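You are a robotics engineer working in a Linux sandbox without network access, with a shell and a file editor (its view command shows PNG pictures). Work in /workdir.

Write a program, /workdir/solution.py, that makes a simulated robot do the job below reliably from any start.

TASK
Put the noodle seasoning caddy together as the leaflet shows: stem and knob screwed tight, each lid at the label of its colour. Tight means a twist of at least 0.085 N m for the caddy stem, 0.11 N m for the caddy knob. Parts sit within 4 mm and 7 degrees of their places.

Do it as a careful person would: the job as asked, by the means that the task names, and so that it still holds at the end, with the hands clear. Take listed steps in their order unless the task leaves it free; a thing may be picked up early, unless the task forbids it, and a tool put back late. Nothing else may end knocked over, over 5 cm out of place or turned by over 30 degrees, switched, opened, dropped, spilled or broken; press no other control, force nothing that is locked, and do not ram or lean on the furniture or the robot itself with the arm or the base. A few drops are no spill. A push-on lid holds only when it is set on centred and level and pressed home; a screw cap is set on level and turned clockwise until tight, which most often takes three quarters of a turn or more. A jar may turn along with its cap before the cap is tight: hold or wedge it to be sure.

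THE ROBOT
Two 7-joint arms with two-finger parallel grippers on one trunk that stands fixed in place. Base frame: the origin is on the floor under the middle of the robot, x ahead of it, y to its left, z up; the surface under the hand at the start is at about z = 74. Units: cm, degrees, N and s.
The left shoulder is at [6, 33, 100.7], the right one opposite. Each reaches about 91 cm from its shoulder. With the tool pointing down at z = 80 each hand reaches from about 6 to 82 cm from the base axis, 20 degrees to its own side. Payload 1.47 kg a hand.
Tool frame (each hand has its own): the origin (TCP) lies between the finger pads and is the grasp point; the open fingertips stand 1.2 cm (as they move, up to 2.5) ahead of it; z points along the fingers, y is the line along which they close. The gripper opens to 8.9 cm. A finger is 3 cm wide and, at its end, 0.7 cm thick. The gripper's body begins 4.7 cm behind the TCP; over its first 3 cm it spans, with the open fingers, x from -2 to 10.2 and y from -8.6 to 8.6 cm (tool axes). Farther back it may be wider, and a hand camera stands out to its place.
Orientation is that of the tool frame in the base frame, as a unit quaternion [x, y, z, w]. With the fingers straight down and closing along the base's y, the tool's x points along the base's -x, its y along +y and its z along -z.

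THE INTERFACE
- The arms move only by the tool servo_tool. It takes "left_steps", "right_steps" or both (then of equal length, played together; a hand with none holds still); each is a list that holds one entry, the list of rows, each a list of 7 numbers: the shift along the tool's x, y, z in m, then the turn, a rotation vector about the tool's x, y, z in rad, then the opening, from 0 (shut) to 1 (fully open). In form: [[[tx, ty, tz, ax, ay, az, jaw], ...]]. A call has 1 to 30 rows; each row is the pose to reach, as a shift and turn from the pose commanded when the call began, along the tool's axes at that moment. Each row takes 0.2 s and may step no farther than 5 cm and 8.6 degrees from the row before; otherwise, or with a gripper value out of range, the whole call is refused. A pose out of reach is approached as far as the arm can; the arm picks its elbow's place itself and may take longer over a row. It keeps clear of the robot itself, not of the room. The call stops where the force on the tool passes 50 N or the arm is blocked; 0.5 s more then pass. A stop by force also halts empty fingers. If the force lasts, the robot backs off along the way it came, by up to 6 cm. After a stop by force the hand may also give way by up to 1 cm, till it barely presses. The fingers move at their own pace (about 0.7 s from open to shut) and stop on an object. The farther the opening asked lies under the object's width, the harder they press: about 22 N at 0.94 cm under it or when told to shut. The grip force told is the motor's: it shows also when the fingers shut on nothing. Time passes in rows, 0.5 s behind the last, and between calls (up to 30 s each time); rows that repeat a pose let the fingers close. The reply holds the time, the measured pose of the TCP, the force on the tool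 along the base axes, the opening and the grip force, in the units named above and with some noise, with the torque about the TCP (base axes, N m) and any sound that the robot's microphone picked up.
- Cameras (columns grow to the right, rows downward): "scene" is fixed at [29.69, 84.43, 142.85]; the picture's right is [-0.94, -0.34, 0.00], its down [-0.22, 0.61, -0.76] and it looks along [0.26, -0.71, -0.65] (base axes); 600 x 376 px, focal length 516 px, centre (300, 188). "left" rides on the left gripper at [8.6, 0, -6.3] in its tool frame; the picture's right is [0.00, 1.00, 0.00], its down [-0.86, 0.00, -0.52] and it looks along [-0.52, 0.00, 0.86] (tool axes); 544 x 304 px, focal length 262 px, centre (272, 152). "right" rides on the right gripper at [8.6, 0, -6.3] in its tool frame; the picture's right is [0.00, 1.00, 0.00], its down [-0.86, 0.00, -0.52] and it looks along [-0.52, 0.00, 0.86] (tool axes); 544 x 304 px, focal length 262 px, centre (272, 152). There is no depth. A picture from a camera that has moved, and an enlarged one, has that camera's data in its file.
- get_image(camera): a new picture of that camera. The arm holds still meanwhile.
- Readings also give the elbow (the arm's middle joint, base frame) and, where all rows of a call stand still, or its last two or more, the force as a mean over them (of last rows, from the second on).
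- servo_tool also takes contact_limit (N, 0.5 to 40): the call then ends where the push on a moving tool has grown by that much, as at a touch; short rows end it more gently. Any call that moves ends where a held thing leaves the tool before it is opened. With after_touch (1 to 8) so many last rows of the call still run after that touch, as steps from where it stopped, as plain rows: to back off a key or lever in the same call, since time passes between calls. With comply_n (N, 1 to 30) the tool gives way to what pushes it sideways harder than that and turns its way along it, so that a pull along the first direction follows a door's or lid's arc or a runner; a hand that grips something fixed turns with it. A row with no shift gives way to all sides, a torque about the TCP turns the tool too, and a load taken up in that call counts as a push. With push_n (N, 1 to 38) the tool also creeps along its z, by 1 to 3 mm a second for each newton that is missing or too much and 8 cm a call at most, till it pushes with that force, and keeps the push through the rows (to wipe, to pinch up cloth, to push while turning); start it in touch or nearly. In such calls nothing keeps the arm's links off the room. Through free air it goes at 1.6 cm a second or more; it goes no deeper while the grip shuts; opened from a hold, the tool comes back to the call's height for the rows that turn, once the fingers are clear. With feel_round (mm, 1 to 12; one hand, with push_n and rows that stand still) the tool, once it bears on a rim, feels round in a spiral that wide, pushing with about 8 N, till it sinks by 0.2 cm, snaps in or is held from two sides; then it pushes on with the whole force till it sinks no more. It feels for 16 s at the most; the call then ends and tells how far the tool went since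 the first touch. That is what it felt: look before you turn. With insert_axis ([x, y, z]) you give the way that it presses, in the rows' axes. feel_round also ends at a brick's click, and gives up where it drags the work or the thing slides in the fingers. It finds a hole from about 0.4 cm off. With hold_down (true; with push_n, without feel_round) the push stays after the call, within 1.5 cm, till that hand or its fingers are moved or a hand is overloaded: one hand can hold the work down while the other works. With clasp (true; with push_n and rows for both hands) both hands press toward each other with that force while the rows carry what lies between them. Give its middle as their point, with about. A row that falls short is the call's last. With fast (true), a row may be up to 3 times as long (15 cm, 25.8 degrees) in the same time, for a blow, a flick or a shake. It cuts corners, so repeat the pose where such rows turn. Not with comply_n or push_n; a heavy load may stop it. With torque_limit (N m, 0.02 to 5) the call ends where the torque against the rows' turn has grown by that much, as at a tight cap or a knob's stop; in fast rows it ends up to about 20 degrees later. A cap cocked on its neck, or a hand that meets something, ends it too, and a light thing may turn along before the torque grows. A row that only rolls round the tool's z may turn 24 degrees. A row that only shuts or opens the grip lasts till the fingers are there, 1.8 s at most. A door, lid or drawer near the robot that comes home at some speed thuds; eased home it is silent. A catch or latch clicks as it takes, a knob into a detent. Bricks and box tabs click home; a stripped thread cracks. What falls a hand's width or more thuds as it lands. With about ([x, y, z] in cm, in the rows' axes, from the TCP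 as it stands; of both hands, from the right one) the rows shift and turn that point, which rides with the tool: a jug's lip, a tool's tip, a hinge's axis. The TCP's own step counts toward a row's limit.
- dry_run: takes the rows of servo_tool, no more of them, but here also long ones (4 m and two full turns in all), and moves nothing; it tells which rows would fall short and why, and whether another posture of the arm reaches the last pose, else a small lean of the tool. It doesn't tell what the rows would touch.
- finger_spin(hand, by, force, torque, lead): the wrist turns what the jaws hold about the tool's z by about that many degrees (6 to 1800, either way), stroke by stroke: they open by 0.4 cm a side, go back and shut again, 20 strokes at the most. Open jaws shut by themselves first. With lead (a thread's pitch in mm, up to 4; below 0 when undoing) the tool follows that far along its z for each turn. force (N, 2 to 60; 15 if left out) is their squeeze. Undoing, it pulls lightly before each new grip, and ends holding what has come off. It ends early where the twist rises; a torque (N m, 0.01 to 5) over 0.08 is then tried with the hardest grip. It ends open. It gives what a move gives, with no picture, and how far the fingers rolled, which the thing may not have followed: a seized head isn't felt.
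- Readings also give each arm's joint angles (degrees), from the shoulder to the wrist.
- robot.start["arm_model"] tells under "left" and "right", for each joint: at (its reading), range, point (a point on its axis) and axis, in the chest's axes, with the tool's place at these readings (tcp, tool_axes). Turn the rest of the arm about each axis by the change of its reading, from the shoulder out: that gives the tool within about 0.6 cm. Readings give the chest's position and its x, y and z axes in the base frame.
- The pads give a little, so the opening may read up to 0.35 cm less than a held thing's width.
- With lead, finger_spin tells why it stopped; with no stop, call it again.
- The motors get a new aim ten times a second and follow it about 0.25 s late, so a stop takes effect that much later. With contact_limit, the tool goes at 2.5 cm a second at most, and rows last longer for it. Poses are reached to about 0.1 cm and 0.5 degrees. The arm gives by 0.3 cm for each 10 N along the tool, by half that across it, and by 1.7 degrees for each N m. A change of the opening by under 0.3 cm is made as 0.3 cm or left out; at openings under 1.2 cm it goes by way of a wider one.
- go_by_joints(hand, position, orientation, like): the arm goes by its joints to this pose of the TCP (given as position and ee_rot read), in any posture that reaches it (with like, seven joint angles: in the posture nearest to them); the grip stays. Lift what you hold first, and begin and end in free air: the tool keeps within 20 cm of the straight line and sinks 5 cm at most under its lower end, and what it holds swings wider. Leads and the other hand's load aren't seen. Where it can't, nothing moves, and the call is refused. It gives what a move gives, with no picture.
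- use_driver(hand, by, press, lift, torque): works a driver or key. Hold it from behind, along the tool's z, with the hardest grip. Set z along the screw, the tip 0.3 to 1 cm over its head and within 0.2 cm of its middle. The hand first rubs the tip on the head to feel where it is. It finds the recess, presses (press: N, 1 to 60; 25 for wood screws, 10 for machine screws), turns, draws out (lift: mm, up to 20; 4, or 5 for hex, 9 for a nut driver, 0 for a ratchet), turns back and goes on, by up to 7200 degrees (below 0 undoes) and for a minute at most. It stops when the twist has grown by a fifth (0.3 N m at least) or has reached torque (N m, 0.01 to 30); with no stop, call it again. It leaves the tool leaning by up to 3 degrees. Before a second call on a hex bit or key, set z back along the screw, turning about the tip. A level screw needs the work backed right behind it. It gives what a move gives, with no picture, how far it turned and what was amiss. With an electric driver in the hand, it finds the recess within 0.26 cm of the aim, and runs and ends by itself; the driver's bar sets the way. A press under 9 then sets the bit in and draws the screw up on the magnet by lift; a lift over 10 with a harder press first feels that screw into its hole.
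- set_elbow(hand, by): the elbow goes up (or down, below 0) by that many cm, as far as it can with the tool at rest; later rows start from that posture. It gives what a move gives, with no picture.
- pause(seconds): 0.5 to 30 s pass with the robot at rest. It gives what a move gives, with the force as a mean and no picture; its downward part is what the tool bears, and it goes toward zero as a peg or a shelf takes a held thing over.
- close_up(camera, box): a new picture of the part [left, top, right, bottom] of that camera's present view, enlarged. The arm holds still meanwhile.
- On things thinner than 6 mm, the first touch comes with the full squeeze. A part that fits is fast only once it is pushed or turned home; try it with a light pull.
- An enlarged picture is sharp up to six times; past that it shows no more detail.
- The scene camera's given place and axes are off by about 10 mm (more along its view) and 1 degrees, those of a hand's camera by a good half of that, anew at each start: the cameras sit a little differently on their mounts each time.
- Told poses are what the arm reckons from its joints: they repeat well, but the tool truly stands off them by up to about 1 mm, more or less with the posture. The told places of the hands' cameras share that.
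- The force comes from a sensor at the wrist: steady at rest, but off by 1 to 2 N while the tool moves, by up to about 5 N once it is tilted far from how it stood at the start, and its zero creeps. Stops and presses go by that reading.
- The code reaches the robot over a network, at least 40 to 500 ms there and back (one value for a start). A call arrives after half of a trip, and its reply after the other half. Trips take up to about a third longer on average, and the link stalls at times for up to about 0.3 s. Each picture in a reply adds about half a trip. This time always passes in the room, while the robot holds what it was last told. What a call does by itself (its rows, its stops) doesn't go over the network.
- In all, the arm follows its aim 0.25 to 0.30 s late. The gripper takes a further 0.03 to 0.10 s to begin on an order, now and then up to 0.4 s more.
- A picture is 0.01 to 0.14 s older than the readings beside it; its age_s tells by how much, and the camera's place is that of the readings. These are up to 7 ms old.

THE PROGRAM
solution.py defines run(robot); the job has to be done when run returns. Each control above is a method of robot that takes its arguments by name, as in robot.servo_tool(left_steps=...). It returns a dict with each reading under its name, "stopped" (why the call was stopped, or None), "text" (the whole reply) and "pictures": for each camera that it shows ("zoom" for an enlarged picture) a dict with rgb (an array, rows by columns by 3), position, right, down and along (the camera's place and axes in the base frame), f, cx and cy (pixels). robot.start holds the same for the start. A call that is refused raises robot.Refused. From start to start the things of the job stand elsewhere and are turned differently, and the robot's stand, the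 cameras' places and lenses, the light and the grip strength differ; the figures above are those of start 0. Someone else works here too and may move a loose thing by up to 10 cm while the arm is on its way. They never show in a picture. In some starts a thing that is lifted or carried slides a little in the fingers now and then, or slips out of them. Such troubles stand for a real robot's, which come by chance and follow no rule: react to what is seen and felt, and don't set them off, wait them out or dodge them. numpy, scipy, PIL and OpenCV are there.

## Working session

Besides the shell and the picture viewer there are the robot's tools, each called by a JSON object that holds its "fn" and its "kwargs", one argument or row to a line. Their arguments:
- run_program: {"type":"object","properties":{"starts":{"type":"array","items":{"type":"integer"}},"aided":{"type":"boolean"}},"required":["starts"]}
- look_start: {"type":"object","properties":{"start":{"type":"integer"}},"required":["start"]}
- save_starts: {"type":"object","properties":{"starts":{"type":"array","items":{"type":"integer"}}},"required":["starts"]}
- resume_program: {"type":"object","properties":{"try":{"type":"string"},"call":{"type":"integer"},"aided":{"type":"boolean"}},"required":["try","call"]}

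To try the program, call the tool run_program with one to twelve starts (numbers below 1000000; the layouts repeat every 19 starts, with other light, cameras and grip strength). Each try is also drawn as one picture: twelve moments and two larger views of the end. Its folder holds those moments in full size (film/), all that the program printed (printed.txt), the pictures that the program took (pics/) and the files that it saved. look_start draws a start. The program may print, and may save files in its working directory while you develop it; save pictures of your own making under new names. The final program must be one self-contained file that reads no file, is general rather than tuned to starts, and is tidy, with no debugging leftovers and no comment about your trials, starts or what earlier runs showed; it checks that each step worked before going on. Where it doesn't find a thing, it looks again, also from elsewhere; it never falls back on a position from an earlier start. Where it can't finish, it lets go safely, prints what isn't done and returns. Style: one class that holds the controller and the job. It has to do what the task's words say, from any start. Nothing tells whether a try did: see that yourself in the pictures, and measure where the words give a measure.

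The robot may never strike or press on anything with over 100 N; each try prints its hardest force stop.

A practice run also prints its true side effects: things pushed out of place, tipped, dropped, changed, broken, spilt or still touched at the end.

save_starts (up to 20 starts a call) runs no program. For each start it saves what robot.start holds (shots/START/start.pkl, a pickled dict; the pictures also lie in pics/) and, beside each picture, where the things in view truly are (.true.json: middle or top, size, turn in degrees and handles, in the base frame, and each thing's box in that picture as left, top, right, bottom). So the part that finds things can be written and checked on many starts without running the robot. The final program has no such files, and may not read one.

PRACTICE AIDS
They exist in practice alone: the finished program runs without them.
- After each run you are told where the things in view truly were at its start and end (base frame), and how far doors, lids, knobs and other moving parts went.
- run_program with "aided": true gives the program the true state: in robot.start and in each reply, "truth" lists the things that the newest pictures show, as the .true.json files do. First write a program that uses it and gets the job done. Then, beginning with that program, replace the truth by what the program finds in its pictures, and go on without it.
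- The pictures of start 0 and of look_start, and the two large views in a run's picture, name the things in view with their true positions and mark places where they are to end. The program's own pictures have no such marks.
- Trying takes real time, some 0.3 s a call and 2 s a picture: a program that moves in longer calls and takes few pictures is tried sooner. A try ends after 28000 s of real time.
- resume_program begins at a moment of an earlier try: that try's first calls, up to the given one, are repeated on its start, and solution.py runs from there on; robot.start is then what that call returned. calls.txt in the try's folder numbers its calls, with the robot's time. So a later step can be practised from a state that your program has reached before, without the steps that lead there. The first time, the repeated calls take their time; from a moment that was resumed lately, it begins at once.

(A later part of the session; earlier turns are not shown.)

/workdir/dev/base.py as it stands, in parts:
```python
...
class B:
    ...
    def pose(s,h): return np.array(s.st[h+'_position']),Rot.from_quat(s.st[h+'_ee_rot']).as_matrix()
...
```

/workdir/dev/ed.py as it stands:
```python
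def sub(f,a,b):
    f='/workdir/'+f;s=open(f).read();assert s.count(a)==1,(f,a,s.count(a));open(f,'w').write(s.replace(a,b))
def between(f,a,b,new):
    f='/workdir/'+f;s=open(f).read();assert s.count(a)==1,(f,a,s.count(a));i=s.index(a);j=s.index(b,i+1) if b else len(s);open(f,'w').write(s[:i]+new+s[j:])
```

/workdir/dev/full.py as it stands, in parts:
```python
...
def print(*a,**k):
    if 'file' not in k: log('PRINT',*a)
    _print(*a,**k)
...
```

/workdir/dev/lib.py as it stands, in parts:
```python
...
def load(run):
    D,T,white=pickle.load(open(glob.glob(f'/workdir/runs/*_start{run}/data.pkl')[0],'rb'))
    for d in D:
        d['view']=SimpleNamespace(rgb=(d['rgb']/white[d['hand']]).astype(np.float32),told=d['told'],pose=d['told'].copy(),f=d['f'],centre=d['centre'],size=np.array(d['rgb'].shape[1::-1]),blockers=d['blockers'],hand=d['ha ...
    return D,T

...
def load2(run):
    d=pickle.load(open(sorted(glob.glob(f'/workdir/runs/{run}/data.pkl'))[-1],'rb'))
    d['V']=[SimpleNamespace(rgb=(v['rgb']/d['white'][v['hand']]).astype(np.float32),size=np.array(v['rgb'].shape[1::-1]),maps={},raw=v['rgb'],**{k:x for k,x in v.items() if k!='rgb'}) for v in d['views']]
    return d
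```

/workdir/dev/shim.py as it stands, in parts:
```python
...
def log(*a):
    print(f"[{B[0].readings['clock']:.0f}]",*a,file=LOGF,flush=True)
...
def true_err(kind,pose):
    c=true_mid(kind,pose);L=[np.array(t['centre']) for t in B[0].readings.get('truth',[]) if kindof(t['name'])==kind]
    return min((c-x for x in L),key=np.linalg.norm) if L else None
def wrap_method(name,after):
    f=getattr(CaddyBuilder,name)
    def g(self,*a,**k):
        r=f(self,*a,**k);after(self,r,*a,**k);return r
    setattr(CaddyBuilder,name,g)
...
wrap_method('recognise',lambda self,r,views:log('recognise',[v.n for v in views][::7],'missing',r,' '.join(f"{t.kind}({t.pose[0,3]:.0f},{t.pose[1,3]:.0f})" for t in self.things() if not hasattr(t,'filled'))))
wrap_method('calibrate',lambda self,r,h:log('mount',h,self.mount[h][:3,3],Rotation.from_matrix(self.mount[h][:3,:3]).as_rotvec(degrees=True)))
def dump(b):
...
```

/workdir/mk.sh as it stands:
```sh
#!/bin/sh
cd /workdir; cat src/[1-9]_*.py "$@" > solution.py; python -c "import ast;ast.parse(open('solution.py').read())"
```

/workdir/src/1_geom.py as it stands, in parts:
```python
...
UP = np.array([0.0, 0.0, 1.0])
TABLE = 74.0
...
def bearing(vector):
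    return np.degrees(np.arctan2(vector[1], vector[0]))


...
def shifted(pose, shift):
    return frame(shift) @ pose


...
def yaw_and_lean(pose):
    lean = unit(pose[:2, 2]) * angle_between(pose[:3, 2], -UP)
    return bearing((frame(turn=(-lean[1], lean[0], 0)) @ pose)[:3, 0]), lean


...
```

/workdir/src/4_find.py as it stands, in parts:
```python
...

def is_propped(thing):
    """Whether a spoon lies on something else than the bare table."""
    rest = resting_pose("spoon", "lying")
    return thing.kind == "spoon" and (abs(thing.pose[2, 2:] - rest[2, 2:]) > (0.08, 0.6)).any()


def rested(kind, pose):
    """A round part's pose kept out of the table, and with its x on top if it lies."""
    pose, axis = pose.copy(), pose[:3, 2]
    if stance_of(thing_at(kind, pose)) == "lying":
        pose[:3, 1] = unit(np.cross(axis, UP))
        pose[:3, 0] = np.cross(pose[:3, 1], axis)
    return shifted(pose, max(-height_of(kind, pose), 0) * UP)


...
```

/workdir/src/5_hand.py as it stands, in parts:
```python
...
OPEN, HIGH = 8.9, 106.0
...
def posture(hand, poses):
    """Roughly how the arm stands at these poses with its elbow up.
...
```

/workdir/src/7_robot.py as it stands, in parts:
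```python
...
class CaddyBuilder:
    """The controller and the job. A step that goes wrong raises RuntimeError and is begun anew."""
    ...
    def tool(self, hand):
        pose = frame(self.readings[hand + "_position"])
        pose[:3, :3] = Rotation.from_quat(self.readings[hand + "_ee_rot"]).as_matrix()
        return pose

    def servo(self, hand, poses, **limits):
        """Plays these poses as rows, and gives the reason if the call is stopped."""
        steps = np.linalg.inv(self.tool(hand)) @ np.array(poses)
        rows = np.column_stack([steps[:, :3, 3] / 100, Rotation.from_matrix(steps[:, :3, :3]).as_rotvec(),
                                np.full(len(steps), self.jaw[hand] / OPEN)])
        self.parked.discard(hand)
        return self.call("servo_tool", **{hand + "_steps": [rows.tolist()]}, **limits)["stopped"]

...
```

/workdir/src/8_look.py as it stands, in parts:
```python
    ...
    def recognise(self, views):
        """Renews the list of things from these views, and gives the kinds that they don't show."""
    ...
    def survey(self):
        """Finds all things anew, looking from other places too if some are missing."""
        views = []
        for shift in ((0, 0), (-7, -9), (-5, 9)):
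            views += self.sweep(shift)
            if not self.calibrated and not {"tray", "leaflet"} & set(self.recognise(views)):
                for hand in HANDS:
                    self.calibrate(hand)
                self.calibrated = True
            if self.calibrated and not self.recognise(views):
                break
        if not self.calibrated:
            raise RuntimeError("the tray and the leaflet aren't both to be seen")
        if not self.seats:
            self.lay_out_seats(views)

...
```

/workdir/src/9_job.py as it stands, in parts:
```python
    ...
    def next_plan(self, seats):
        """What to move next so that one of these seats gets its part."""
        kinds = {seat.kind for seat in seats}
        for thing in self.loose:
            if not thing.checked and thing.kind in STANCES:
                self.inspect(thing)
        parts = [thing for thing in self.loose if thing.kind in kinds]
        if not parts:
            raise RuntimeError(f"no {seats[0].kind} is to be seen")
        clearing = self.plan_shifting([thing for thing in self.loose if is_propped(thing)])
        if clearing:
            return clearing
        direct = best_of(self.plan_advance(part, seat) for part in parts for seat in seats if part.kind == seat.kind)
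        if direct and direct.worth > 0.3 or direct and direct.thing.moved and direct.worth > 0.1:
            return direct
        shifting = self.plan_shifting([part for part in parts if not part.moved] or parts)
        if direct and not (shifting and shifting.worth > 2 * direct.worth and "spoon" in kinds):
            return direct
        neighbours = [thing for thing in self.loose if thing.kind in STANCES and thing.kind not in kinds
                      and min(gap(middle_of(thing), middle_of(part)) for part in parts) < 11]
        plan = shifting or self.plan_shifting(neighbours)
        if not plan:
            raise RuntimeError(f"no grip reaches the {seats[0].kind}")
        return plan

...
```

```bash
cd /workdir; python - <<'E'
import sys;sys.path.insert(0,'dev')
from ed import *
between('src/4_find.py','def is_propped','def rested(kind','''def is_propped(thing):
    """Whether a spoon lies on something. On the bare table it lies level on its head, or with its bowl down."""
    return thing.kind == "spoon" and not (-0.04 < thing.pose[2, 2] < 0.24 and thing.pose[2, 3] < TABLE + 1.9)


''')
sub('src/9_job.py','if is_propped(thing)]','if is_propped(thing) and not thing.moved]')
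sub('src/8_look.py','''        for shift in ((0, 0), (-7, -9), (-5, 9)):
''','''        for index, shift in enumerate(((0, 0), (-7, -9), (-5, 9))):
''')
sub('src/8_look.py','if self.calibrated and not self.recognise(views):','if self.calibrated and index >= min(len(self.refuted), 2) and not self.recognise(views):')
sub('src/8_look.py','too if some are missing.','too if some are missing or have been mistaken.')
sub('dev/shim.py',"wrap_method('calibrate'","wrap_method('find_tray',lambda self,r,views:log('  tray',[v.n for v in views][::7],r,f'{max([f.support for f in ALL[-4:] if self.tray and f.pose is self.tray.pose]+[0]):.2f}',self.tray and (self.tray.pose[:2,3],round(bearing(self.tray.pose[:3,0]),1),true_err('tray',self.tray.pose))))\nwrap_method('calibrate'")
E
./mk.sh dev/shim.py dev/full.py; cat dev/an.py
```

```text
import sys,re,glob
import numpy as np
for f in sorted(sum([glob.glob(f'/workdir/runs/{a}*/log.txt') for a in sys.argv[1:]],[])):
    print('==',f.split('/')[-2]);tw=[];hm=[];wg=0;mn=[]
    for l in open(f):
        l=l.rstrip();m=re.search(r'err \[([^\]]*)\]',l);e=np.array(m.group(1).split(),float) if m else np.zeros(3)
        if ' twist ' in l and 'call' not in l:tw.append(l.split()[2]);continue
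        if '  home' in l:hm.append(l.split()[2]);continue
        if 'wiggle' in l:wg+=1;continue
        if ' mount ' in l:continue
        if 'finger_spin the twist' in l:continue
        s=re.search(r'(?:load \d+|True|\]) (\d\.\d\d) ',l);s=float(s.group(1)) if s and ('load' in l or 'refit' in l or 'inspect' in l) else 1
        w=re.search(r'worth (\S+)',l)
        if any(k in l for k in('PRINT','DROP','  call ','] False','SHIFTX','Error','File','check')) and not('PLAN' in l and 'SHIFT' not in l) or np.linalg.norm(e)>0.42 or s<0.55 or w and float(w.group(1))<0.3 or 'missing [\'' in l:print(' ',re.sub(' +',' ',l)[:170])
    print('  twists',*tw,'homes',*hm,'wiggles',wg)
```

{"fn": "run_program", "kwargs": {
  "starts": [5,8,9,10,17,11,13,14],
  "aided": true
}}

```text
start 5: the program ran to its end; ended at 1492 s after 633 calls; force stops 0; side effects: none; picture: runs/017_start5/film.png
truly, at the start (base frame, cm): caddy tray middle [35.6, 26.9, 75.5], turned -75.0 degrees; seasoning pot middle [38.2, 47.1, 77.4], turned 55.0 degrees; red pot lid middle [40.0, -2.3, 74.8], turned -103.0 degrees; stopper spoon middle [61.2, 3.2, 74.9], turned 176.0 degrees; seasoning pot middle [45.1, 59.7, 77.4], turned -153.0 degrees; yellow pot lid middle [27.2, 5.5, 74.8], turned 108.0 degrees; stopper spoon middle [51.8, 17.6, 74.9], turned -67.0 degrees; seasoning pot middle [67.4, 51.6, 77.4], turned -164.0 degrees; blue pot lid middle [34.0, -12.1, 74.8], turned -172.0 degrees; stopper spoon middle [59.7, -20.4, 74.9], turned 154.0 degrees; seasoning pot middle [53.0, 25.2, 77.4], turned -179.0 degrees; green pot lid middle [45.8, 6.9, 74.8], turned -101.0 degrees; stopper spoon middle [49.8, -21.1, 74.9], turned 150.0 degrees; caddy stem middle [59.6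, 19.7, 80.3], turned -102.0 degrees; caddy knob middle [54.0, 41.5, 75.7], turned -162.0 degrees; spoon block middle [54.5, -5.5, 77.9], turned -90.0 degrees
truly, at the end (base frame, cm): caddy tray middle [35.3, 27.5, 75.5], turned -81.0 degrees; seasoning pot middle [40.1, 24.0, 79.0], turned 15.0 degrees; red pot lid middle [30.5, 31.0, 82.5], turned -74.0 degrees; stopper spoon middle [30.5, 31.0, 80.8], turned -7.0 degrees; seasoning pot middle [38.8, 32.5, 79.0], turned -134.0 degrees; yellow pot lid middle [31.7, 22.7, 82.5], turned 38.0 degrees; stopper spoon middle [40.2, 24.0, 80.8], turned -98.0 degrees; seasoning pot middle [30.4, 31.0, 79.0], turned -84.0 degrees; blue pot lid middle [38.8, 32.4, 82.5], turned -60.0 degrees; stopper spoon middle [31.7, 22.7, 80.8], turned -139.0 degrees; seasoning pot middle [31.8, 22.6, 79.0], turned 92.0 degrees; green pot lid middle [40.2, 24.0, 82.5], turned -133.0 degrees; stopper spoon middle [38.8, 32.4, 80.8], turned -122.0 degrees; caddy stem middle [35.3, 27.5, 81.9], turned -2.0 degrees; caddy knob middle [35.3, 27.5, 88.9], turned -83.0 degrees
Setback: the spoon has left the fingers
Setback: the right hand was stopped in row 4 (right hand): the arm was blocked; the commanded pose is now the measured one
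Setback: the spoon has left the fingers
The caddy is put together.

start 8: the program ran to its end; ended at 1332 s after 567 calls; force stops 0; side effects: none; picture: runs/017_start8/film.png
truly, at the start (base frame, cm): caddy tray middle [52.2, 18.5, 75.5], turned 81.0 degrees; seasoning pot middle [45.8, 59.7, 77.4], turned 32.0 degrees; red pot lid middle [49.1, -16.5, 74.8], turned -69.0 degrees; stopper spoon middle [29.1, 11.3, 75.2], turned -146.0 degrees; seasoning pot middle [47.7, 39.9, 77.4], turned -113.0 degrees; yellow pot lid middle [33.1, 5.3, 74.8], turned -123.0 degrees; stopper spoon middle [65.8, -5.7, 74.9], turned -173.0 degrees; seasoning pot middle [63.6, 49.7, 77.4], turned 86.0 degrees; blue pot lid middle [46.9, -7.3, 74.8], turned -114.0 degrees; stopper spoon middle [59.3, 9.1, 75.9], turned 158.0 degrees; seasoning pot middle [38.0, 36.0, 77.4], turned -91.0 degrees; green pot lid middle [50.0, 2.6, 74.8], turned -108.0 degrees; stopper spoon middle [49.4, -22.9, 74.9], turned 89.0 degrees; caddy stem middle [68.7, 12.2, 80.3], turned -54.0 degrees; caddy knob middle [62.9, 32.9, 75.7], turned 171.0 degrees; spoon block middle [59.5, -10.5, 77.9], turned -90.0 degrees
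truly, at the end (base frame, cm): caddy tray middle [51.9, 18.9, 75.5], turned 76.0 degrees; seasoning pot middle [46.7, 15.7, 79.0], turned -142.0 degrees; red pot lid middle [54.9, 13.7, 82.5], turned -72.0 degrees; stopper spoon middle [46.8, 15.7, 80.8], turned 176.0 degrees; seasoning pot middle [55.0, 13.7, 79.0], turned -157.0 degrees; yellow pot lid middle [57.0, 21.9, 82.5], turned -48.0 degrees; stopper spoon middle [48.7, 24.0, 80.8], turned -43.0 degrees; seasoning pot middle [48.8, 24.1, 79.0], turned -138.0 degrees; blue pot lid middle [46.8, 15.7, 82.5], turned 163.0 degrees; stopper spoon middle [54.9, 13.7, 80.8], turned -1.0 degrees; seasoning pot middle [57.0, 22.0, 79.0], turned -74.0 degrees; green pot lid middle [48.8, 24.0, 82.5], turned 10.0 degrees; stopper spoon middle [57.0, 21.9, 80.8], turned -66.0 degrees; caddy stem middle [51.9, 18.9, 81.9], turned 53.0 degrees; caddy knob middle [51.9, 18.9, 88.9], turned -103.0 degrees
The caddy is put together.

start 9: the program ran to its end; ended at 1410 s after 531 calls; force stops 0; side effects: none; picture: runs/017_start9/film.png
truly, at the start (base frame, cm): caddy tray middle [52.9, 17.1, 75.5], turned 63.0 degrees; seasoning pot middle [52.9, 42.3, 77.4], turned 59.0 degrees; red pot lid middle [50.9, -12.5, 74.8], turned -85.0 degrees; stopper spoon middle [44.6, -24.0, 74.9], turned 141.0 degrees; seasoning pot middle [38.4, 54.7, 77.4], turned -6.0 degrees; yellow pot lid middle [31.6, 1.4, 74.8], turned 48.0 degrees; stopper spoon middle [53.5, -21.7, 74.9], turned -177.0 degrees; seasoning pot middle [32.2, 19.2, 77.4], turned 115.0 degrees; blue pot lid middle [35.5, -18.9, 74.8], turned 166.0 degrees; stopper spoon middle [40.6, -7.6, 74.9], turned -49.0 degrees; seasoning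 pot middle [38.5, 36.6, 77.4], turned 123.0 degrees; green pot lid middle [49.6, -1.6, 74.8], turned -95.0 degrees; stopper spoon middle [66.3, -9.0, 74.9], turned -8.0 degrees; caddy stem middle [58.0, -4.4, 80.3], turned -125.0 degrees; caddy knob middle [57.9, 33.8, 75.7], turned 64.0 degrees; spoon block middle [61.9, -19.3, 77.9], turned -82.0 degrees
truly, at the end (base frame, cm): caddy tray middle [52.5, 17.1, 75.5], turned 61.0 degrees; seasoning pot middle [58.3, 18.8, 79.0], turned 40.0 degrees; red pot lid middle [54.2, 11.4, 82.5], turned 86.0 degrees; stopper spoon middle [58.3, 18.8, 80.8], turned -52.0 degrees; seasoning pot middle [46.7, 15.4, 79.0], turned 165.0 degrees; yellow pot lid middle [58.3, 18.8, 82.5], turned 109.0 degrees; stopper spoon middle [50.9, 22.9, 80.8], turned -49.0 degrees; seasoning pot middle [54.2, 11.4, 79.0], turned 77.0 degrees; blue pot lid middle [46.8, 15.4, 82.5], turned -32.0 degrees; stopper spoon middle [54.3, 11.4, 80.8], turned 177.0 degrees; seasoning pot middle [50.9, 23.0, 79.0], turned -146.0 degrees; green pot lid middle [50.9, 22.9, 82.5], turned 15.0 degrees; stopper spoon middle [46.8, 15.4, 80.8], turned -152.0 degrees; caddy stem middle [52.5, 17.1, 81.9], turned -5.0 degrees; caddy knob middle [52.5, 17.1, 88.9], turned 152.0 degrees
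The caddy is put together.

start 10: the program ran to its end; ended at 1458 s after 608 calls; force stops 0; side effects: none; picture: runs/017_start10/film.png
truly, at the start (base frame, cm): caddy tray middle [45.1, 25.2, 75.5], turned -89.0 degrees; seasoning pot middle [31.1, 48.7, 77.4], turned -11.0 degrees; red pot lid middle [41.8, -2.8, 74.8], turned -155.0 degrees; stopper spoon middle [25.9, 11.8, 74.9], turned 166.0 degrees; seasoning pot middle [55.6, 50.3, 77.4], turned 129.0 degrees; yellow pot lid middle [32.3, -0.6, 74.8], turned -51.0 degrees; stopper spoon middle [60.1, -10.5, 74.9], turned -5.0 degrees; seasoning pot middle [40.1, 42.8, 77.4], turned 24.0 degrees; blue pot lid middle [37.5, -11.9, 74.8], turned 53.0 degrees; stopper spoon middle [46.1, -15.5, 74.9], turned 154.0 degrees; seasoning pot middle [28.1, 28.1, 77.4], turned 28.0 degrees; green pot lid middle [43.5, 7.2, 74.8], turned 59.0 degrees; stopper spoon middle [24.1, -3.7, 74.9], turned 137.0 degrees; caddy stem middle [56.6, 8.4, 80.3], turned -92.0 degrees; caddy knob middle [55.3, 42.1, 75.7], turned 158.0 degrees; spoon block middle [52.4, -12.1, 77.9], turned -99.0 degrees
truly, at the end (base frame, cm): caddy tray middle [45.1, 25.2, 75.5], turned -95.0 degrees; seasoning pot middle [40.5, 21.3, 79.0], turned -176.0 degrees; red pot lid middle [41.4, 29.8, 82.5], turned -70.0 degrees; stopper spoon middle [49.9, 29.1, 80.8], turned -116.0 degrees; seasoning pot middle [49.1, 20.6, 79.0], turned 84.0 degrees; yellow pot lid middle [40.5, 21.3, 82.5], turned -166.0 degrees; stopper spoon middle [40.5, 21.4, 80.8], turned -150.0 degrees; seasoning pot middle [41.4, 29.9, 79.0], turned 132.0 degrees; blue pot lid middle [49.9, 29.1, 82.5], turned 137.0 degrees; stopper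 spoon middle [41.4, 29.9, 80.8], turned 7.0 degrees; seasoning pot middle [49.9, 29.1, 79.0], turned 71.0 degrees; green pot lid middle [49.1, 20.6, 82.5], turned -14.0 degrees; stopper spoon middle [49.1, 20.6, 80.8], turned -111.0 degrees; caddy stem middle [45.1, 25.2, 81.9], turned 32.0 degrees; caddy knob middle [45.1, 25.2, 88.9], turned 173.0 degrees
Setback: the spoon isn't where it was
Setback: the spoon isn't where it was
The caddy is put together.

start 17: the program ran to its end; ended at 3452 s after 1385 calls; force stops 0; side effects: none; picture: runs/017_start17/film.png
truly, at the start (base frame, cm): caddy tray middle [58.1, 27.9, 75.5], turned -92.0 degrees; seasoning pot middle [76.7, 34.0, 77.4], turned 2.0 degrees; red pot lid middle [55.6, -2.1, 74.8], turned -14.0 degrees; seasoning pot middle [42.2, 59.8, 77.4], turned 90.0 degrees; yellow pot lid middle [47.7, 9.6, 74.8], turned -58.0 degrees; stopper spoon middle [71.4, 23.3, 74.9], turned -149.0 degrees; seasoning pot middle [63.3, 62.5, 77.4], turned 172.0 degrees; blue pot lid middle [51.8, -16.8, 74.8], turned 167.0 degrees; stopper spoon middle [78.3, -2.6, 74.9], turned 64.0 degrees; seasoning pot middle [74.3, 44.0, 77.4], turned 66.0 degrees; green pot lid middle [62.4, 8.9, 74.8], turned -82.0 degrees; stopper spoon middle [73.4, 18.5, 74.9], turned -61.0 degrees; caddy stem middle [70.0, 10.7, 80.3], turned -112.0 degrees; caddy knob middle [66.4, 43.7, 75.7], turned 96.0 degrees; spoon block middle [69.5, -5.5, 77.9], turned -90.0 degrees
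truly, at the end (base frame, cm): caddy tray middle [58.1, 28.1, 75.5], turned -97.0 degrees; seasoning pot middle [54.4, 32.8, 79.0], turned -107.0 degrees; red pot lid middle [54.5, 32.8, 82.5], turned 28.0 degrees; seasoning pot middle [61.9, 23.2, 79.0], turned 26.0 degrees; yellow pot lid middle [50.7, 8.1, 74.8], turned -66.0 degrees; stopper spoon middle [71.4, 23.3, 74.9], turned -149.0 degrees; seasoning pot middle [63.0, 31.8, 79.0], turned -120.0 degrees; blue pot lid middle [63.1, 31.8, 82.5], turned -120.0 degrees; stopper spoon middle [78.3, -2.6, 74.9], turned 64.0 degrees; seasoning pot middle [53.3, 24.4, 79.0], turned 90.0 degrees; green pot lid middle [61.9, 23.2, 82.5], turned -120.0 degrees; stopper spoon middle [73.4, 18.5, 74.9], turned -61.0 degrees; caddy stem middle [58.1, 28.1, 81.9], turned 10.0 degrees; caddy knob middle [58.1, 28.1, 88.9], turned -179.0 degrees
Setback: the pot has left the fingers
Setback: the yellow won't go into its place
Setback: the yellow has left the fingers
Setback: the yellow won't go into its place
Setback: the yellow won't go into its place
Setback: the yellow won't go into its place
Setback: the yellow has left the fingers
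Setback: the yellow won't go into its place
Setback: the yellow won't go into its place
Setback: the yellow won't go into its place
Setback: the yellow won't go into its place
Setback: the yellow won't go into its place
Setback: the yellow won't go into its place
Setback: the yellow won't go into its place
Setback: the yellow won't go into its place
Setback: the yellow has left the fingers
Not done: yellow lid, spoon, spoon, spoon, spoon

start 11: the program ran to its end; ended at 1320 s after 544 calls; force stops 0; side effects: none; picture: runs/017_start11/film.png
truly, at the start (base frame, cm): caddy tray middle [54.2, 28.1, 75.5], turned -4.0 degrees; seasoning pot middle [67.2, 44.8, 77.4], turned -118.0 degrees; red pot lid middle [59.1, -9.1, 74.8], turned 59.0 degrees; stopper spoon middle [77.1, 1.1, 74.9], turned -3.0 degrees; seasoning pot middle [54.8, 45.8, 77.4], turned -43.0 degrees; yellow pot lid middle [47.8, 11.2, 74.8], turned -113.0 degrees; stopper spoon middle [62.7, -9.3, 75.2], turned 168.0 degrees; seasoning pot middle [69.4, 54.1, 77.4], turned -52.0 degrees; blue pot lid middle [47.3, -9.7, 74.8], turned -102.0 degrees; stopper spoon middle [67.0, 10.8, 74.9], turned 134.0 degrees; seasoning pot middle [44.3, 47.4, 77.4], turned 170.0 degrees; green pot lid middle [57.6, 6.4, 74.8], turned -129.0 degrees; stopper spoon middle [73.7, 15.8, 75.2], turned -16.0 degrees; caddy stem middle [65.0, 2.5, 80.3], turned -107.0 degrees; caddy knob middle [70.6, 30.9, 75.7], turned 32.0 degrees; spoon block middle [72.5, -14.6, 77.9], turned -91.0 degrees
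truly, at the end (base frame, cm): caddy tray middle [53.8, 28.0, 75.5], turned -9.0 degrees; seasoning pot middle [50.2, 33.0, 79.0], turned 54.0 degrees; red pot lid middle [49.0, 24.4, 82.5], turned -61.0 degrees; stopper spoon middle [49.0, 24.5, 80.8], turned -175.0 degrees; seasoning pot middle [57.5, 23.1, 79.0], turned -142.0 degrees; yellow pot lid middle [57.5, 23.1, 82.5], turned -131.0 degrees; stopper spoon middle [58.8, 31.7, 80.8], turned -158.0 degrees; seasoning pot middle [48.9, 24.4, 79.0], turned 69.0 degrees; blue pot lid middle [50.3, 33.0, 82.5], turned 60.0 degrees; stopper spoon middle [57.4, 23.1, 80.8], turned -126.0 degrees; seasoning pot middle [58.8, 31.6, 79.0], turned 161.0 degrees; green pot lid middle [58.8, 31.7, 82.5], turned -79.0 degrees; stopper spoon middle [50.4, 33.0, 80.8], turned 37.0 degrees; caddy stem middle [53.8, 28.0, 81.9], turned 24.0 degrees; caddy knob middle [53.8, 28.0, 88.9], turned 134.0 degrees
The caddy is put together.

start 13: the program ran to its end; ended at 1283 s after 517 calls; force stops 0; side effects: none; picture: runs/017_start13/film.png
truly, at the start (base frame, cm): caddy tray middle [50.4, 27.8, 75.5], turned -3.0 degrees; seasoning pot middle [43.5, 45.4, 77.4], turned 46.0 degrees; red pot lid middle [47.4, 0.6, 74.8], turned -143.0 degrees; stopper spoon middle [45.3, -16.4, 74.9], turned 7.0 degrees; seasoning pot middle [34.4, 34.5, 77.4], turned 105.0 degrees; yellow pot lid middle [34.8, 5.7, 74.8], turned 173.0 degrees; stopper spoon middle [51.5, -16.8, 74.9], turned -118.0 degrees; seasoning pot middle [32.4, 45.0, 77.4], turned 24.0 degrees; blue pot lid middle [36.8, -12.7, 74.8], turned 18.0 degrees; stopper spoon middle [65.8, -12.1, 74.9], turned 169.0 degrees; seasoning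 pot middle [51.6, 57.4, 77.4], turned -174.0 degrees; green pot lid middle [44.7, 10.7, 74.8], turned 26.0 degrees; stopper spoon middle [67.9, 0.5, 74.9], turned -83.0 degrees; caddy stem middle [66.1, 16.4, 80.3], turned -118.0 degrees; caddy knob middle [64.8, 33.3, 75.7], turned 12.0 degrees; spoon block middle [57.3, -6.6, 77.9], turned -100.0 degrees
truly, at the end (base frame, cm): caddy tray middle [50.3, 27.9, 75.5], turned -7.0 degrees; seasoning pot middle [54.2, 23.2, 79.0], turned 0.0 degrees; red pot lid middle [45.6, 24.3, 82.5], turned -38.0 degrees; stopper spoon middle [54.2, 23.3, 80.8], turned -145.0 degrees; seasoning pot middle [46.6, 32.7, 79.0], turned -131.0 degrees; yellow pot lid middle [54.2, 23.3, 82.5], turned 167.0 degrees; stopper spoon middle [55.1, 31.7, 80.8], turned -92.0 degrees; seasoning pot middle [45.6, 24.2, 79.0], turned -128.0 degrees; blue pot lid middle [46.7, 32.7, 82.5], turned -169.0 degrees; stopper spoon middle [46.7, 32.7, 80.8], turned -15.0 degrees; seasoning pot middle [55.2, 31.7, 79.0], turned -171.0 degrees; green pot lid middle [55.1, 31.7, 82.5], turned 89.0 degrees; stopper spoon middle [45.6, 24.3, 80.8], turned -179.0 degrees; caddy stem middle [50.3, 27.9, 81.9], turned -4.0 degrees; caddy knob middle [50.3, 27.9, 88.9], turned 105.0 degrees
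The caddy is put together.

start 14: the program ran to its end; ended at 973 s after 342 calls; force stops 0; side effects: none; picture: runs/017_start14/film.png
truly, at the start (base frame, cm): caddy tray middle [53.6, 9.5, 75.5], turned 110.0 degrees; seasoning pot middle [33.9, 4.7, 77.4], turned -16.0 degrees; red pot lid middle [49.2, -17.8, 74.8], turned 70.0 degrees; stopper spoon middle [33.1, -24.8, 74.9], turned 143.0 degrees; seasoning pot middle [44.0, 28.8, 77.4], turned 84.0 degrees; yellow pot lid middle [31.7, -4.6, 74.8], turned 146.0 degrees; stopper spoon middle [68.0, -32.7, 74.9], turned -171.0 degrees; seasoning pot middle [66.4, 43.0, 77.4], turned -100.0 degrees; blue pot lid middle [30.9, -14.7, 74.8], turned 120.0 degrees; stopper spoon middle [69.1, -24.9, 74.9], turned 12.0 degrees; seasoning pot middle [42.4, 38.0, 77.4], turned -129.0 degrees; green pot lid middle [49.7, -7.3, 74.8], turned 76.0 degrees; stopper spoon middle [53.0, -31.5, 74.9], turned -168.0 degrees; caddy stem middle [60.1, -6.9, 80.3], turned -79.0 degrees; caddy knob middle [63.5, 32.5, 75.7], turned -8.0 degrees; spoon block middle [59.5, -20.5, 77.9], turned -90.0 degrees
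truly, at the end (base frame, cm): caddy tray middle [53.5, 9.5, 75.5], turned 106.0 degrees; seasoning pot middle [58.9, 6.5, 79.0], turned -109.0 degrees; red pot lid middle [59.0, 6.5, 82.5], turned -173.0 degrees; stopper spoon middle [33.2, -24.9, 74.9], turned 141.0 degrees; seasoning pot middle [50.7, 4.1, 79.0], turned -19.0 degrees; yellow pot lid middle [56.6, 14.7, 82.5], turned -98.0 degrees; stopper spoon middle [68.0, -32.7, 74.9], turned -171.0 degrees; seasoning pot middle [48.3, 12.5, 79.0], turned 24.0 degrees; blue pot lid middle [50.7, 4.1, 82.5], turned 55.0 degrees; stopper spoon middle [69.1, -24.9, 74.9], turned 12.0 degrees; seasoning pot middle [56.5, 14.8, 79.0], turned -86.0 degrees; green pot lid middle [48.3, 12.5, 82.5], turned 101.0 degrees; stopper spoon middle [53.0, -31.5, 74.9], turned -168.0 degrees; caddy stem middle [53.5, 9.5, 81.9], turned 40.0 degrees; caddy knob middle [53.5, 9.5, 88.9], turned 73.0 degrees
Setback: the left hand has no free way
Setback: the left hand has no free way
Setback: the left hand has no free way
Setback: the left hand has no free way
Setback: the left hand has no free way
Setback: the left hand has no free way
Setback: the left hand has no free way
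Setback: the left hand has no free way
Setback: the left hand has no free way
Setback: the left hand has no free way
Setback: the left hand has no free way
Setback: the left hand has no free way
Setback: the left hand has no free way
Setback: the left hand has no free way
Setback: the left hand has no free way
Setback: the left hand has no free way
Setback: the left hand has no free way
Not done: spoon, spoon, spoon, spoon
```

```bash
cd /workdir; python dev/an.py 017_start5 017_start8 017_start9 017_start10 017_start11 017_start13; grep -n "" runs/017_start17/log.txt | sed -n '/PLAN yellow/,$p' | head -24 | cut -c1-200; grep -n "" runs/017_start14/log.txt | sed -n '/PLAN spoon/,$p' | head -8 | cut -c1-200
```

```text
== 017_start10
  [970] refit green [77] True 0.57 [49.58 20.48 81.7 ] err [ 0.48 -0.12 0. ]
  [1030] refit blue [82] True 0.67 [50.45 28.85 81.7 ] err [ 0.45 -0.25 0. ]
  [1149] refit yellow [92] True 0.60 [40.66 20.82 81.7 ] err [ 0.06 -0.48 0. ]
  [1172] PLAN spoon lyin [ 47.35 -13.33] left SHIFT [60. 6.] worth 0.17 w 2.8 open 4.6 z 78.0 yaw -17 lean [-0. 0.] call 456
  [1181] refit spoon [94] False 0.00 [ 47.35 -13.33 75.24] err [ 0.18 -0. -0. ]
  [1181] PRINT Setback: the spoon isn't where it was
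  [1232] PLAN spoon lyin [ 47.36 -13.33] left SHIFT [60. 6.] worth 0.17 w 2.8 open 4.6 z 78.0 yaw -17 lean [-0. 0.] call 490
  [1252] refit spoon [106] False 0.00 [ 47.36 -13.33 75.24] err [ 0.19 -0.01 -0. ]
  [1252] PRINT Setback: the spoon isn't where it was
  [1302] PLAN spoon lyin [ 47.35 -13.33] left SHIFT [60. 6.] worth 0.17 w 2.8 open 4.6 z 78.0 yaw -17 lean [-0. 0.] call 528
  [1399] refit red [126] True 0.61 [41.64 30.17 81.7 ] err [0.24 0.37 0. ]
  [1458] PRINT The caddy is put together.
  twists 0.16 0.25 homes -0.19 -0.2 -0.16 -0.18 wiggles 2
== 017_start11
  [927] load 74 0.66 d [-0.4 0.04 -0.02] tilt 4.6 w 2.52 err [ 0.17 -0.33 0.23]
  [1154] load 95 0.70 d [ 0.3 0.09 -0.13] tilt 1.1 w 2.44 err [-0.42 -0.11 0.14]
  [1320] PRINT The caddy is put together.
  twists 0.21 0.22 homes -0.13 -0.14 -0.13 -0.16 wiggles 0
== 017_start13
  [1054] load 84 0.35 d [0.04 0.45 0.99] tilt 6.8 w 2.47 err [-0.13 -0.12 -1.2 ]
  [1283] PRINT The caddy is put together.
  twists 0.15 0.33 homes -0.19 -0.15 -0.17 -0.09 wiggles 0
== 017_start5
  [711] load 54 0.74 d [-0.31 -0.04 0.39] tilt 0.0 w 5.37 err [ 0.08 -0.21 -0.38]
  [988] DROP spoon after 2.1s from [ 51.02 -18.92 75.24] at [ 50.95 -18.88 80.44] open 0.0 stopped in row 8 (left hand): the held thing left the tool; the commanded pose is
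  [988] PRINT Setback: the spoon has left the fingers
  [1099] call servo_tool stopped in row 4 (right hand): the arm was blocked; the commanded pose is now the measured one ['the right forearm leant on something, up to 102 N'
  [1099] PRINT Setback: the right hand was stopped in row 4 (right hand): the arm was blocked; the commanded pose is now the measured one
  [1224] DROP spoon after 2.8s from [ 60.68 -18.11 75.24] at [ 60.64 -18.09 83.2 ] open 0.0 stopped in row 11 (right hand): the held thing left the tool; the commanded pose
  [1224] PRINT Setback: the spoon has left the fingers
  [1393] PLAN spoon lyin [61.43 5.8 ] left SEAT [30.37 31.2 ] worth 0.19 w 2.5 open 3.4 z 77.5 yaw -97 lean [ 4. -40.] call 581
  [1492] PRINT The caddy is put together.
  twists 0.14 0.17 homes -0.12 -0.17 -0.15 -0.12 wiggles 1
== 017_start8
  [1332] PRINT The caddy is put together.
  twists 0.18 0.24 homes -0.16 -0.15 -0.15 -0.13 wiggles 0
== 017_start9
  [1290] inspect spoon 96 lying [59.64 0.63 75.34] axis [-0.96 -0.26 -0.05] 0.71 err [ 0.01 -0.02 0.56]
  [1312] refit spoon [98] True 0.84 [59.6 0.65 75.34] err [-0.03 -0.02 0.56]
  [1410] PRINT The caddy is put together.
  twists 0.13 0.18 homes -0.15 -0.17 -0.14 -0.14 wiggles 0
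104:[1076] PLAN yellow stan [47.59  9.5 ] right SEAT [53.17 24.57] worth 0.86 w 5.5 open 7.7 z 77.1 yaw 120 lean [-8. 14.] call 393
105:[1088]   refit yellow [93] True 1.00 [47.88  9.66 74.  ] err [0.18 0.06 0.  ]
106:[1109]   load 94 0.89 d [ 0.12  0.05 -0.13] tilt 0.0 w 5.47 err [ 0.22 -0.03  0.11]
107:[1109]   tray [95] True 0.89 (array([58.25, 28.22]), np.float64(82.1), array([0.15, 0.02, 0.  ]))
108:[1116]   down True [53.42 24.56 82.55] [0.2, -0.2, 2.6]
109:[1133]   wiggle None [53.86 24.52 82.47] [-0.2, 1.6, 8.9]
110:[1136]   down True [53.92 24.43 82.46] [0.2, -0.2, 3.0]
111:[1136]   press (9,) {} [53.92 24.43 82.46] [0.2, -0.2, 3.0]
112:[1145]   load 96 0.90 d [ 0.05  0.04 -0.13] tilt 0.0 w 5.47 err [ 0.25 -0.11  0.16]
113:[1145]   tray [97] True 0.99 (array([58.25, 28.2 ]), np.float64(82.1), array([ 0.15, -0.  ,  0.  ]))
114:[1150]   down True [53.42 24.53 82.59] [0.3, 0.0, 2.5]
115:[1167]   wiggle None [53.54 24.89 82.4 ] [-0.1, 1.3, 8.9]
116:[1170]   down True [53.53 24.9  82.3 ] [-0.1, -0.2, 2.9]
117:[1170]   press (9,) {} [53.53 24.9  82.3 ] [-0.1, -0.2, 2.9]
118:[1179]   load 98 0.88 d [ 0.03 -0.03 -0.24] tilt 0.0 w 5.47 err [ 0.26 -0.1   0.1 ]
119:[1179]   tray [99] True 0.99 (array([58.26, 28.22]), np.float64(82.1), array([0.16, 0.02, 0.  ]))
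120:[1186]   down True [53.46 24.61 82.56] [0.3, 0.2, 3.1]
121:[1203]   wiggle None [53.73 24.64 82.26] [0.0, 1.9, 8.7]
122:[1206]   down True [53.74 24.57 82.27] [0.1, 0.1, 3.3]
123:[1206]   press (9,) {} [53.74 24.57 82.27] [0.1, 0.1, 3.3]
124:[1207] PRINT Setback: the yellow won't go into its place
125:[1219]   load 100 0.92 d [ 0.06  0.11 -0.27] tilt 0.0 w 5.47 err [0.16 0.15 0.13]
126:[1225]   down True [47.9   9.7  74.14] [0.0, -0.4, 2.5]
127:[1258]   tray [101, 108] True 0.77 (array([58.  , 28.16]), np.float64(81.3), array([-0.1 , -0.04,  0.  ]))
86:[930] PLAN spoon lyin [ 34.49 -23.1 ] left SEAT [58.8   6.25] worth 0.83 w 2.5 open 4.3 z 77.4 yaw -123 lean [-35. -36.] call 323
87:[948]   refit spoon [73] True 0.93 [ 34.57 -22.98  75.24] err [ 0.   -0.11 -0.  ]
88:[957] PRINT Setback: the left hand has no free way
89:[957] PRINT Setback: the left hand has no free way
90:[957] PRINT Setback: the left hand has no free way
91:[957] PRINT Setback: the left hand has no free way
92:[957] PRINT Setback: the left hand has no free way
93:[957] PRINT Setback: the left hand has no free way
```

```bash
cd /workdir; grep -n -B7 -A3 "leant on" runs/017_start5/log.txt | cut -c1-330; ls runs/017_start5 runs/017_start5/film; grep -n "109[0-9]\.\|108[0-9]\." runs/017_start5/calls.txt; grep -h "min right" runs/01[567]*/log.txt | awk '{printf "%s ",$6}'; grep -n "DROP\|inspect pot\|PLAN pot\|PRINT" runs/017_start17/log.txt | head -14 | cut -c1-200
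```

```text
100-[1040]   inspect spoon 88 lying [ 48.57 -21.11  75.28] axis [ 0.37  0.93 -0.02] 0.84 err [0.05 0.12 0.14]
101-[1040] PLAN spoon lyin [ 48.57 -21.11] right SHIFT [ 36. -12.] worth 0.63 w 2.5 open 4.3 z 77.2 yaw -108 lean [-9.  2.] call 407
102-[1061]   refit spoon [90] True 0.86 [ 48.47 -21.18  75.28] err [-0.05  0.05  0.14]
103-[1076]   load 91 0.73 d [ 0.23 -0.24 -0.12] tilt 4.5 w 2.52 err [0.26 0.14 0.04]
104-[1081]   down True [ 36.08 -12.    75.34] [-0.6, 0.1, 0.6]
105-[1094]   inspect spoon 93 lying [ 35.77 -11.96  75.3 ] axis [-1.   -0.02 -0.03] 0.66 err [0.02 0.18 0.19]
106-[1094] PLAN spoon lyin [ 35.77 -11.96] left SEAT [38.94 32.63] worth 0.83 w 2.5 open 4.3 z 77.2 yaw -1 lean [42.  8.] call 428
107:[1099]   call servo_tool stopped in row 4 (right hand): the arm was blocked; the commanded pose is now the measured one ['the right forearm leant on something, up to 102 N']
108-[1099] PRINT Setback: the right hand was stopped in row 4 (right hand): the arm was blocked; the commanded pose is now the measured one
109-[1127]   tray [94, 101] True 0.76 (array([35.36, 27.66]), np.float64(99.8), array([0.06, 0.16, 0.  ]))
110-[1127]   seats DDDDDDDDDDD---
runs/017_start5:
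calls.txt
data.pkl
film
film.png
log.txt
pics
printed.txt
solution.py

runs/017_start5/film:
00_0s.png
01_25s.png
02_68s.png
03_95s.png
04_161s.png
05_209s.png
06_502s.png
07_622s.png
08_857s.png
09_1060s.png
10_1380s.png
11_1492s.png
421:421 1081.4 s servo_tool
422:422 1082.7 s servo_tool
423:423 1085.0 s servo_tool
424:424 1087.7 s servo_tool
425:425 1089.2 s servo_tool
426:426 1089.4 s close_up
427:427 1094.0 s servo_tool
428:428 1094.2 s close_up
429:429 1099.1 s servo_tool
-32.59 -37.19 -43.57 -38.1 -48.42 -45.79 -37.12 -48.09 -37.2 -41.21 -38.21 -38.59 -41.3 -41.31 -45.38 -37.1 -37.09 -36.49 -37.22 -45.4 -37.1 -41.69 33:[565] PLAN pot stan [42.23 59.83] left SEAT [62.07 23.13] worth 0.79 w 5.4 open 7.6 z 80.1 yaw 40 lean [-20. -17.] call 162
40:[610] PLAN pot stan [63.4  62.46] left SEAT [62.76 31.8 ] worth 0.78 w 5.4 open 7.6 z 80.1 yaw -40 lean [-20.  17.] call 183
54:[710] PLAN pot stan [74.26 43.93] left SEAT [54.1  32.66] worth 0.67 w 5.4 open 7.6 z 80.1 yaw 100 lean [  5. -26.] call 215
56:[732] DROP pot after 6.0s from [74.22 44.21 74.  ] at [73.16 43.83 92.67] open 0.0 stopped in row 24 (left hand): the held thing left the tool; the commanded pose is now the measured one ['heard: t
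57:[732] PRINT Setback: the pot has left the fingers
61:[778]   inspect pot 61 upturned [83.29 43.79 80.8 ] axis [ 0. -0. -1.] 0.62 err None
62:[778] PLAN pot uptu [83.29 43.79] left SHIFT [66. 51.] worth 0.79 w 5.4 open 7.6 z 79.7 yaw -40 lean [ 38. -32.] call 253
66:[830]   inspect pot 66 lying [62.   56.45 76.7 ] axis [ 0.5  -0.87  0.01] 0.86 err [-0.01 -0.1   0.03]
67:[830] PLAN pot lyin [62.   56.45] left SHIFT [72. 45.] worth 0.86 w 5.4 open 7.6 z 78.0 yaw -60 lean [-21.  36.] call 277
71:[871]   inspect pot 71 standing [72.18 44.92 74.  ] axis [0. 0. 1.] 0.50 err None
72:[871] PLAN pot stan [76.64 33.85] left SEAT [54.35 33.11] worth 0.63 w 5.4 open 7.6 z 81.1 yaw 50 lean [17. 20.] call 296
79:[918] PLAN pot stan [72.18 44.92] left SEAT [53.09 24.59] worth 0.64 w 5.4 open 7.6 z 80.1 yaw -80 lean [-5. 26.] call 315
124:[1207] PRINT Setback: the yellow won't go into its place
133:[1296] DROP yellow after 2.6s from [47.81  9.48 74.  ] at [47.77  9.58 80.24] open 1.16 stopped in row 9 (right hand): the held thing left the tool; the commanded pose is now the measured one []
```

View /workdir/runs/017_start5/film.png

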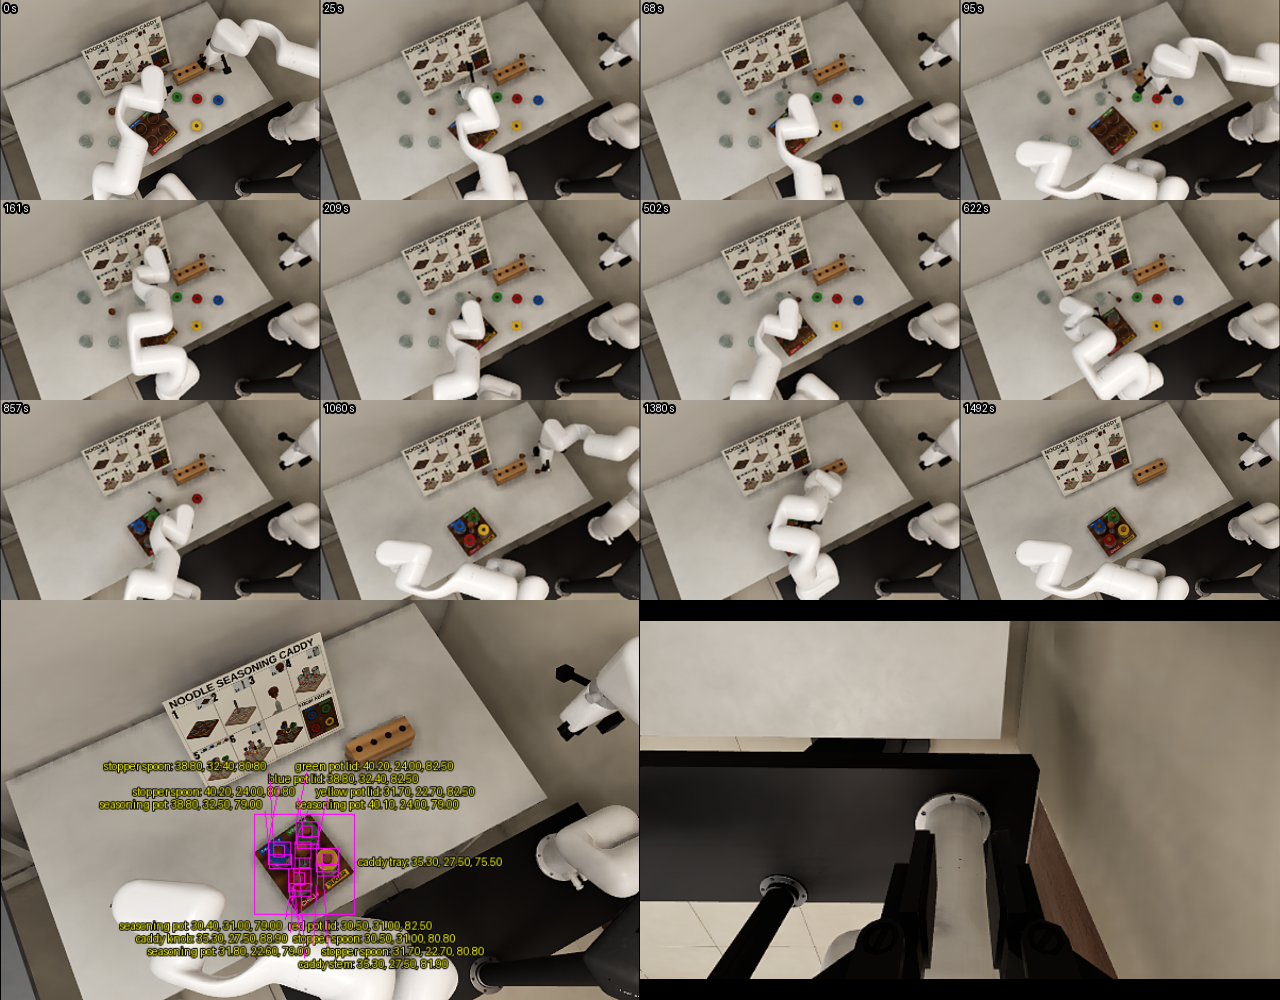

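```bash
cd /workdir; cat > dev/e8.py <<'E'
def run(robot):
    np.set_printoptions(precision=1,suppress=True,linewidth=200)
    s=robot.start
    b=CaddyBuilder.__new__(CaddyBuilder);b.robot=robot;b.readings=dict(s);b.load=None;b.parked=set();b.jaw={'right':OPEN,'left':2}
    def show():
        t=b.tool('right');a=posture('right',t)
        print(b.readings['clock'],t[:3,3],np.r_[yaw_and_lean(t)[0],yaw_and_lean(t)[1]],'elbow',np.array(b.readings['right_elbow']),np.array(b.readings['right_joint angles']),'roll %.0f bend %.0f'%(a.roll,a.bend),a.joints[1])
    show()
    if 'arm_model' in s:print([(j['range']) for j in s['arm_model']['right']['joints']] if 'joints' in s['arm_model']['right'] else s['arm_model']['right'])
    print(robot.dry_run(right_steps=[[[*(b.tool('right')[:3,:3].T@UP*k/100),0,0,0,1] for k in (2,4,6,8)]])['text'][:600])
    for k in range(6):
        b.servo('right',[shifted(b.tool('right'),1.0*UP)]);show()
        if b.readings['right_elbow'][1]<-41:break
E
./mk.sh dev/e8.py; python - <<'E'
import sys,pickle;sys.path.insert(0,'dev')
from lib import *
d=load2('017_start5')
for i in (91,92,93):
    t=d['V'][i].tool;a=posture('right',t);print(t[:3,3],yaw_and_lean(t),a.roll,a.bend,a.joints[1])
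s=pickle.load(open('shots/5/start.pkl','rb'));m=s['arm_model']['right']
print(type(m),m.keys() if hasattr(m,'keys') else '');
for j in m['joints']:print(j)
E
```

```text
[ 35.69 -11.71  81.26] (np.float64(4.378631554895477), array([-7.7 , -8.91])) -34.92719529040718 49.036614139444794 [ 33.21 -12.59 106.97]
[ 35.35 -13.88  93.38] (np.float64(29.92238563532421), array([12.53,  7.87])) -3.5919731800935204 41.29110211508815 [ 23.89 -21.3  115.32]
[ 32.76 -13.94  92.86] (np.float64(149.93603654559442), array([12.72,  8.37])) 113.4387023859248 41.90039964563073 [ 21.45 -21.88 114.7 ]
<class 'dict'> dict_keys(['at', 'range', 'point', 'axis', 'slides', 'tcp', 'tool_axes'])Traceback (most recent call last):
  File "<stdin>", line 8, in <module>
KeyError: 'joints'
```

{"fn": "resume_program", "kwargs": {
  "try": "017_start5",
  "call": 428
}}

```text
start 5: the program ran to its end; ended at 1096 s after 2 calls; force stops 0; side effects: none; picture: runs/018_start5/film.png
truly, at the start (base frame, cm): caddy tray middle [35.6, 26.9, 75.5], turned -75.0 degrees; seasoning pot middle [38.2, 47.1, 77.4], turned 55.0 degrees; red pot lid middle [40.0, -2.3, 74.8], turned -103.0 degrees; stopper spoon middle [61.2, 3.2, 74.9], turned 176.0 degrees; seasoning pot middle [45.1, 59.7, 77.4], turned -153.0 degrees; yellow pot lid middle [27.2, 5.5, 74.8], turned 108.0 degrees; stopper spoon middle [51.8, 17.6, 74.9], turned -67.0 degrees; seasoning pot middle [67.4, 51.6, 77.4], turned -164.0 degrees; blue pot lid middle [34.0, -12.1, 74.8], turned -172.0 degrees; stopper spoon middle [59.7, -20.4, 74.9], turned 154.0 degrees; seasoning pot middle [53.0, 25.2, 77.4], turned -179.0 degrees; green pot lid middle [45.8, 6.9, 74.8], turned -101.0 degrees; stopper spoon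 middle [49.8, -21.1, 74.9], turned 150.0 degrees; caddy stem middle [59.6, 19.7, 80.3], turned -102.0 degrees; caddy knob middle [54.0, 41.5, 75.7], turned -162.0 degrees; spoon block middle [54.5, -5.5, 77.9], turned -90.0 degrees
truly, at the end (base frame, cm): caddy tray middle [35.3, 27.5, 75.5], turned -81.0 degrees; seasoning pot middle [40.1, 24.0, 79.0], turned 15.0 degrees; red pot lid middle [30.5, 31.0, 82.5], turned -74.0 degrees; stopper spoon middle [61.2, 3.2, 74.9], turned 176.0 degrees; seasoning pot middle [38.8, 32.5, 79.0], turned -134.0 degrees; yellow pot lid middle [31.8, 22.6, 82.5], turned 38.0 degrees; stopper spoon middle [40.2, 24.0, 80.8], turned -98.0 degrees; seasoning pot middle [30.4, 31.0, 79.0], turned -84.0 degrees; blue pot lid middle [38.8, 32.5, 82.5], turned -60.0 degrees; stopper spoon middle [59.7, -20.4, 74.9], turned 154.0 degrees; seasoning pot middle [31.8, 22.6, 79.0], turned 92.0 degrees; green pot lid middle [40.2, 24.0, 82.5], turned -133.0 degrees; stopper spoon middle [38.2, -12.1, 75.2], turned -89.0 degrees; caddy stem middle [35.3, 27.5, 81.9], turned -2.0 degrees; caddy knob middle [35.3, 27.5, 88.9], turned -83.0 degrees; spoon block middle [54.5, -5.5, 77.9], turned -90.0 degrees
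1094.2 [ 32.7 -13.9  92.8] [149.8  12.8   8.2] elbow [ -2.2 -44.9 126.7] [  50.1  -38.8  -14.8  160.8  -15.3   42.7 -102.6] roll 113 bend 42 [ 21.4 -21.8 114.7]
{'at': [27.39, -3.15, 4.1, 108.51, 0.24, 74.59, -148.58], 'range': [[-175.0, 175.0], [-116.0, 118.0], [-175.0, 175.0], [-3.0, 181.0], [-175.0, 175.0], [-95.0, 178.0], [-175.0, 175.0]], 'point': [[6.0, -33.0, 0.0], [6.0, -33.0, 0.0], [4.57, -33.74, 29.26], [9.04, -31.0, 29.54], [38.96, -12.69, 27.93], [38.96, -12.69, 27.93], [45.45, -8.72, 18.24]], 'axis': [[0.0, 0.0, 1.0], [-0.46, 0.8879, 0.0], [-0.0487, -0.0252, 0.9985], [-0.5222, 0.8528, -0.0039], [0.8228, 0.5027, -0.2652], [-0.5213, 0.8534, 0.0001], [0.0004, 0.0003, -1.0]], 'slides': [False, False, False, False, False, False, False], 'tcp': [45.46, -8.72, 3.26], 'tool_axes': [[-1.0, 0.0, -0.0004], [0.0, 1.0, 0.0003], [0.0004, 0.0003, -1.0]]}
every row is in reach
1095.5 [ 32.8 -13.9  93.9] [149.8  12.8   8.2] elbow [ -2.4 -45.2 126.5] [  50.3  -39.6  -14.5  159.6  -14.9   44.8 -102.7] roll 113 bend 44 [ 21.4 -21.8 115.7]
```

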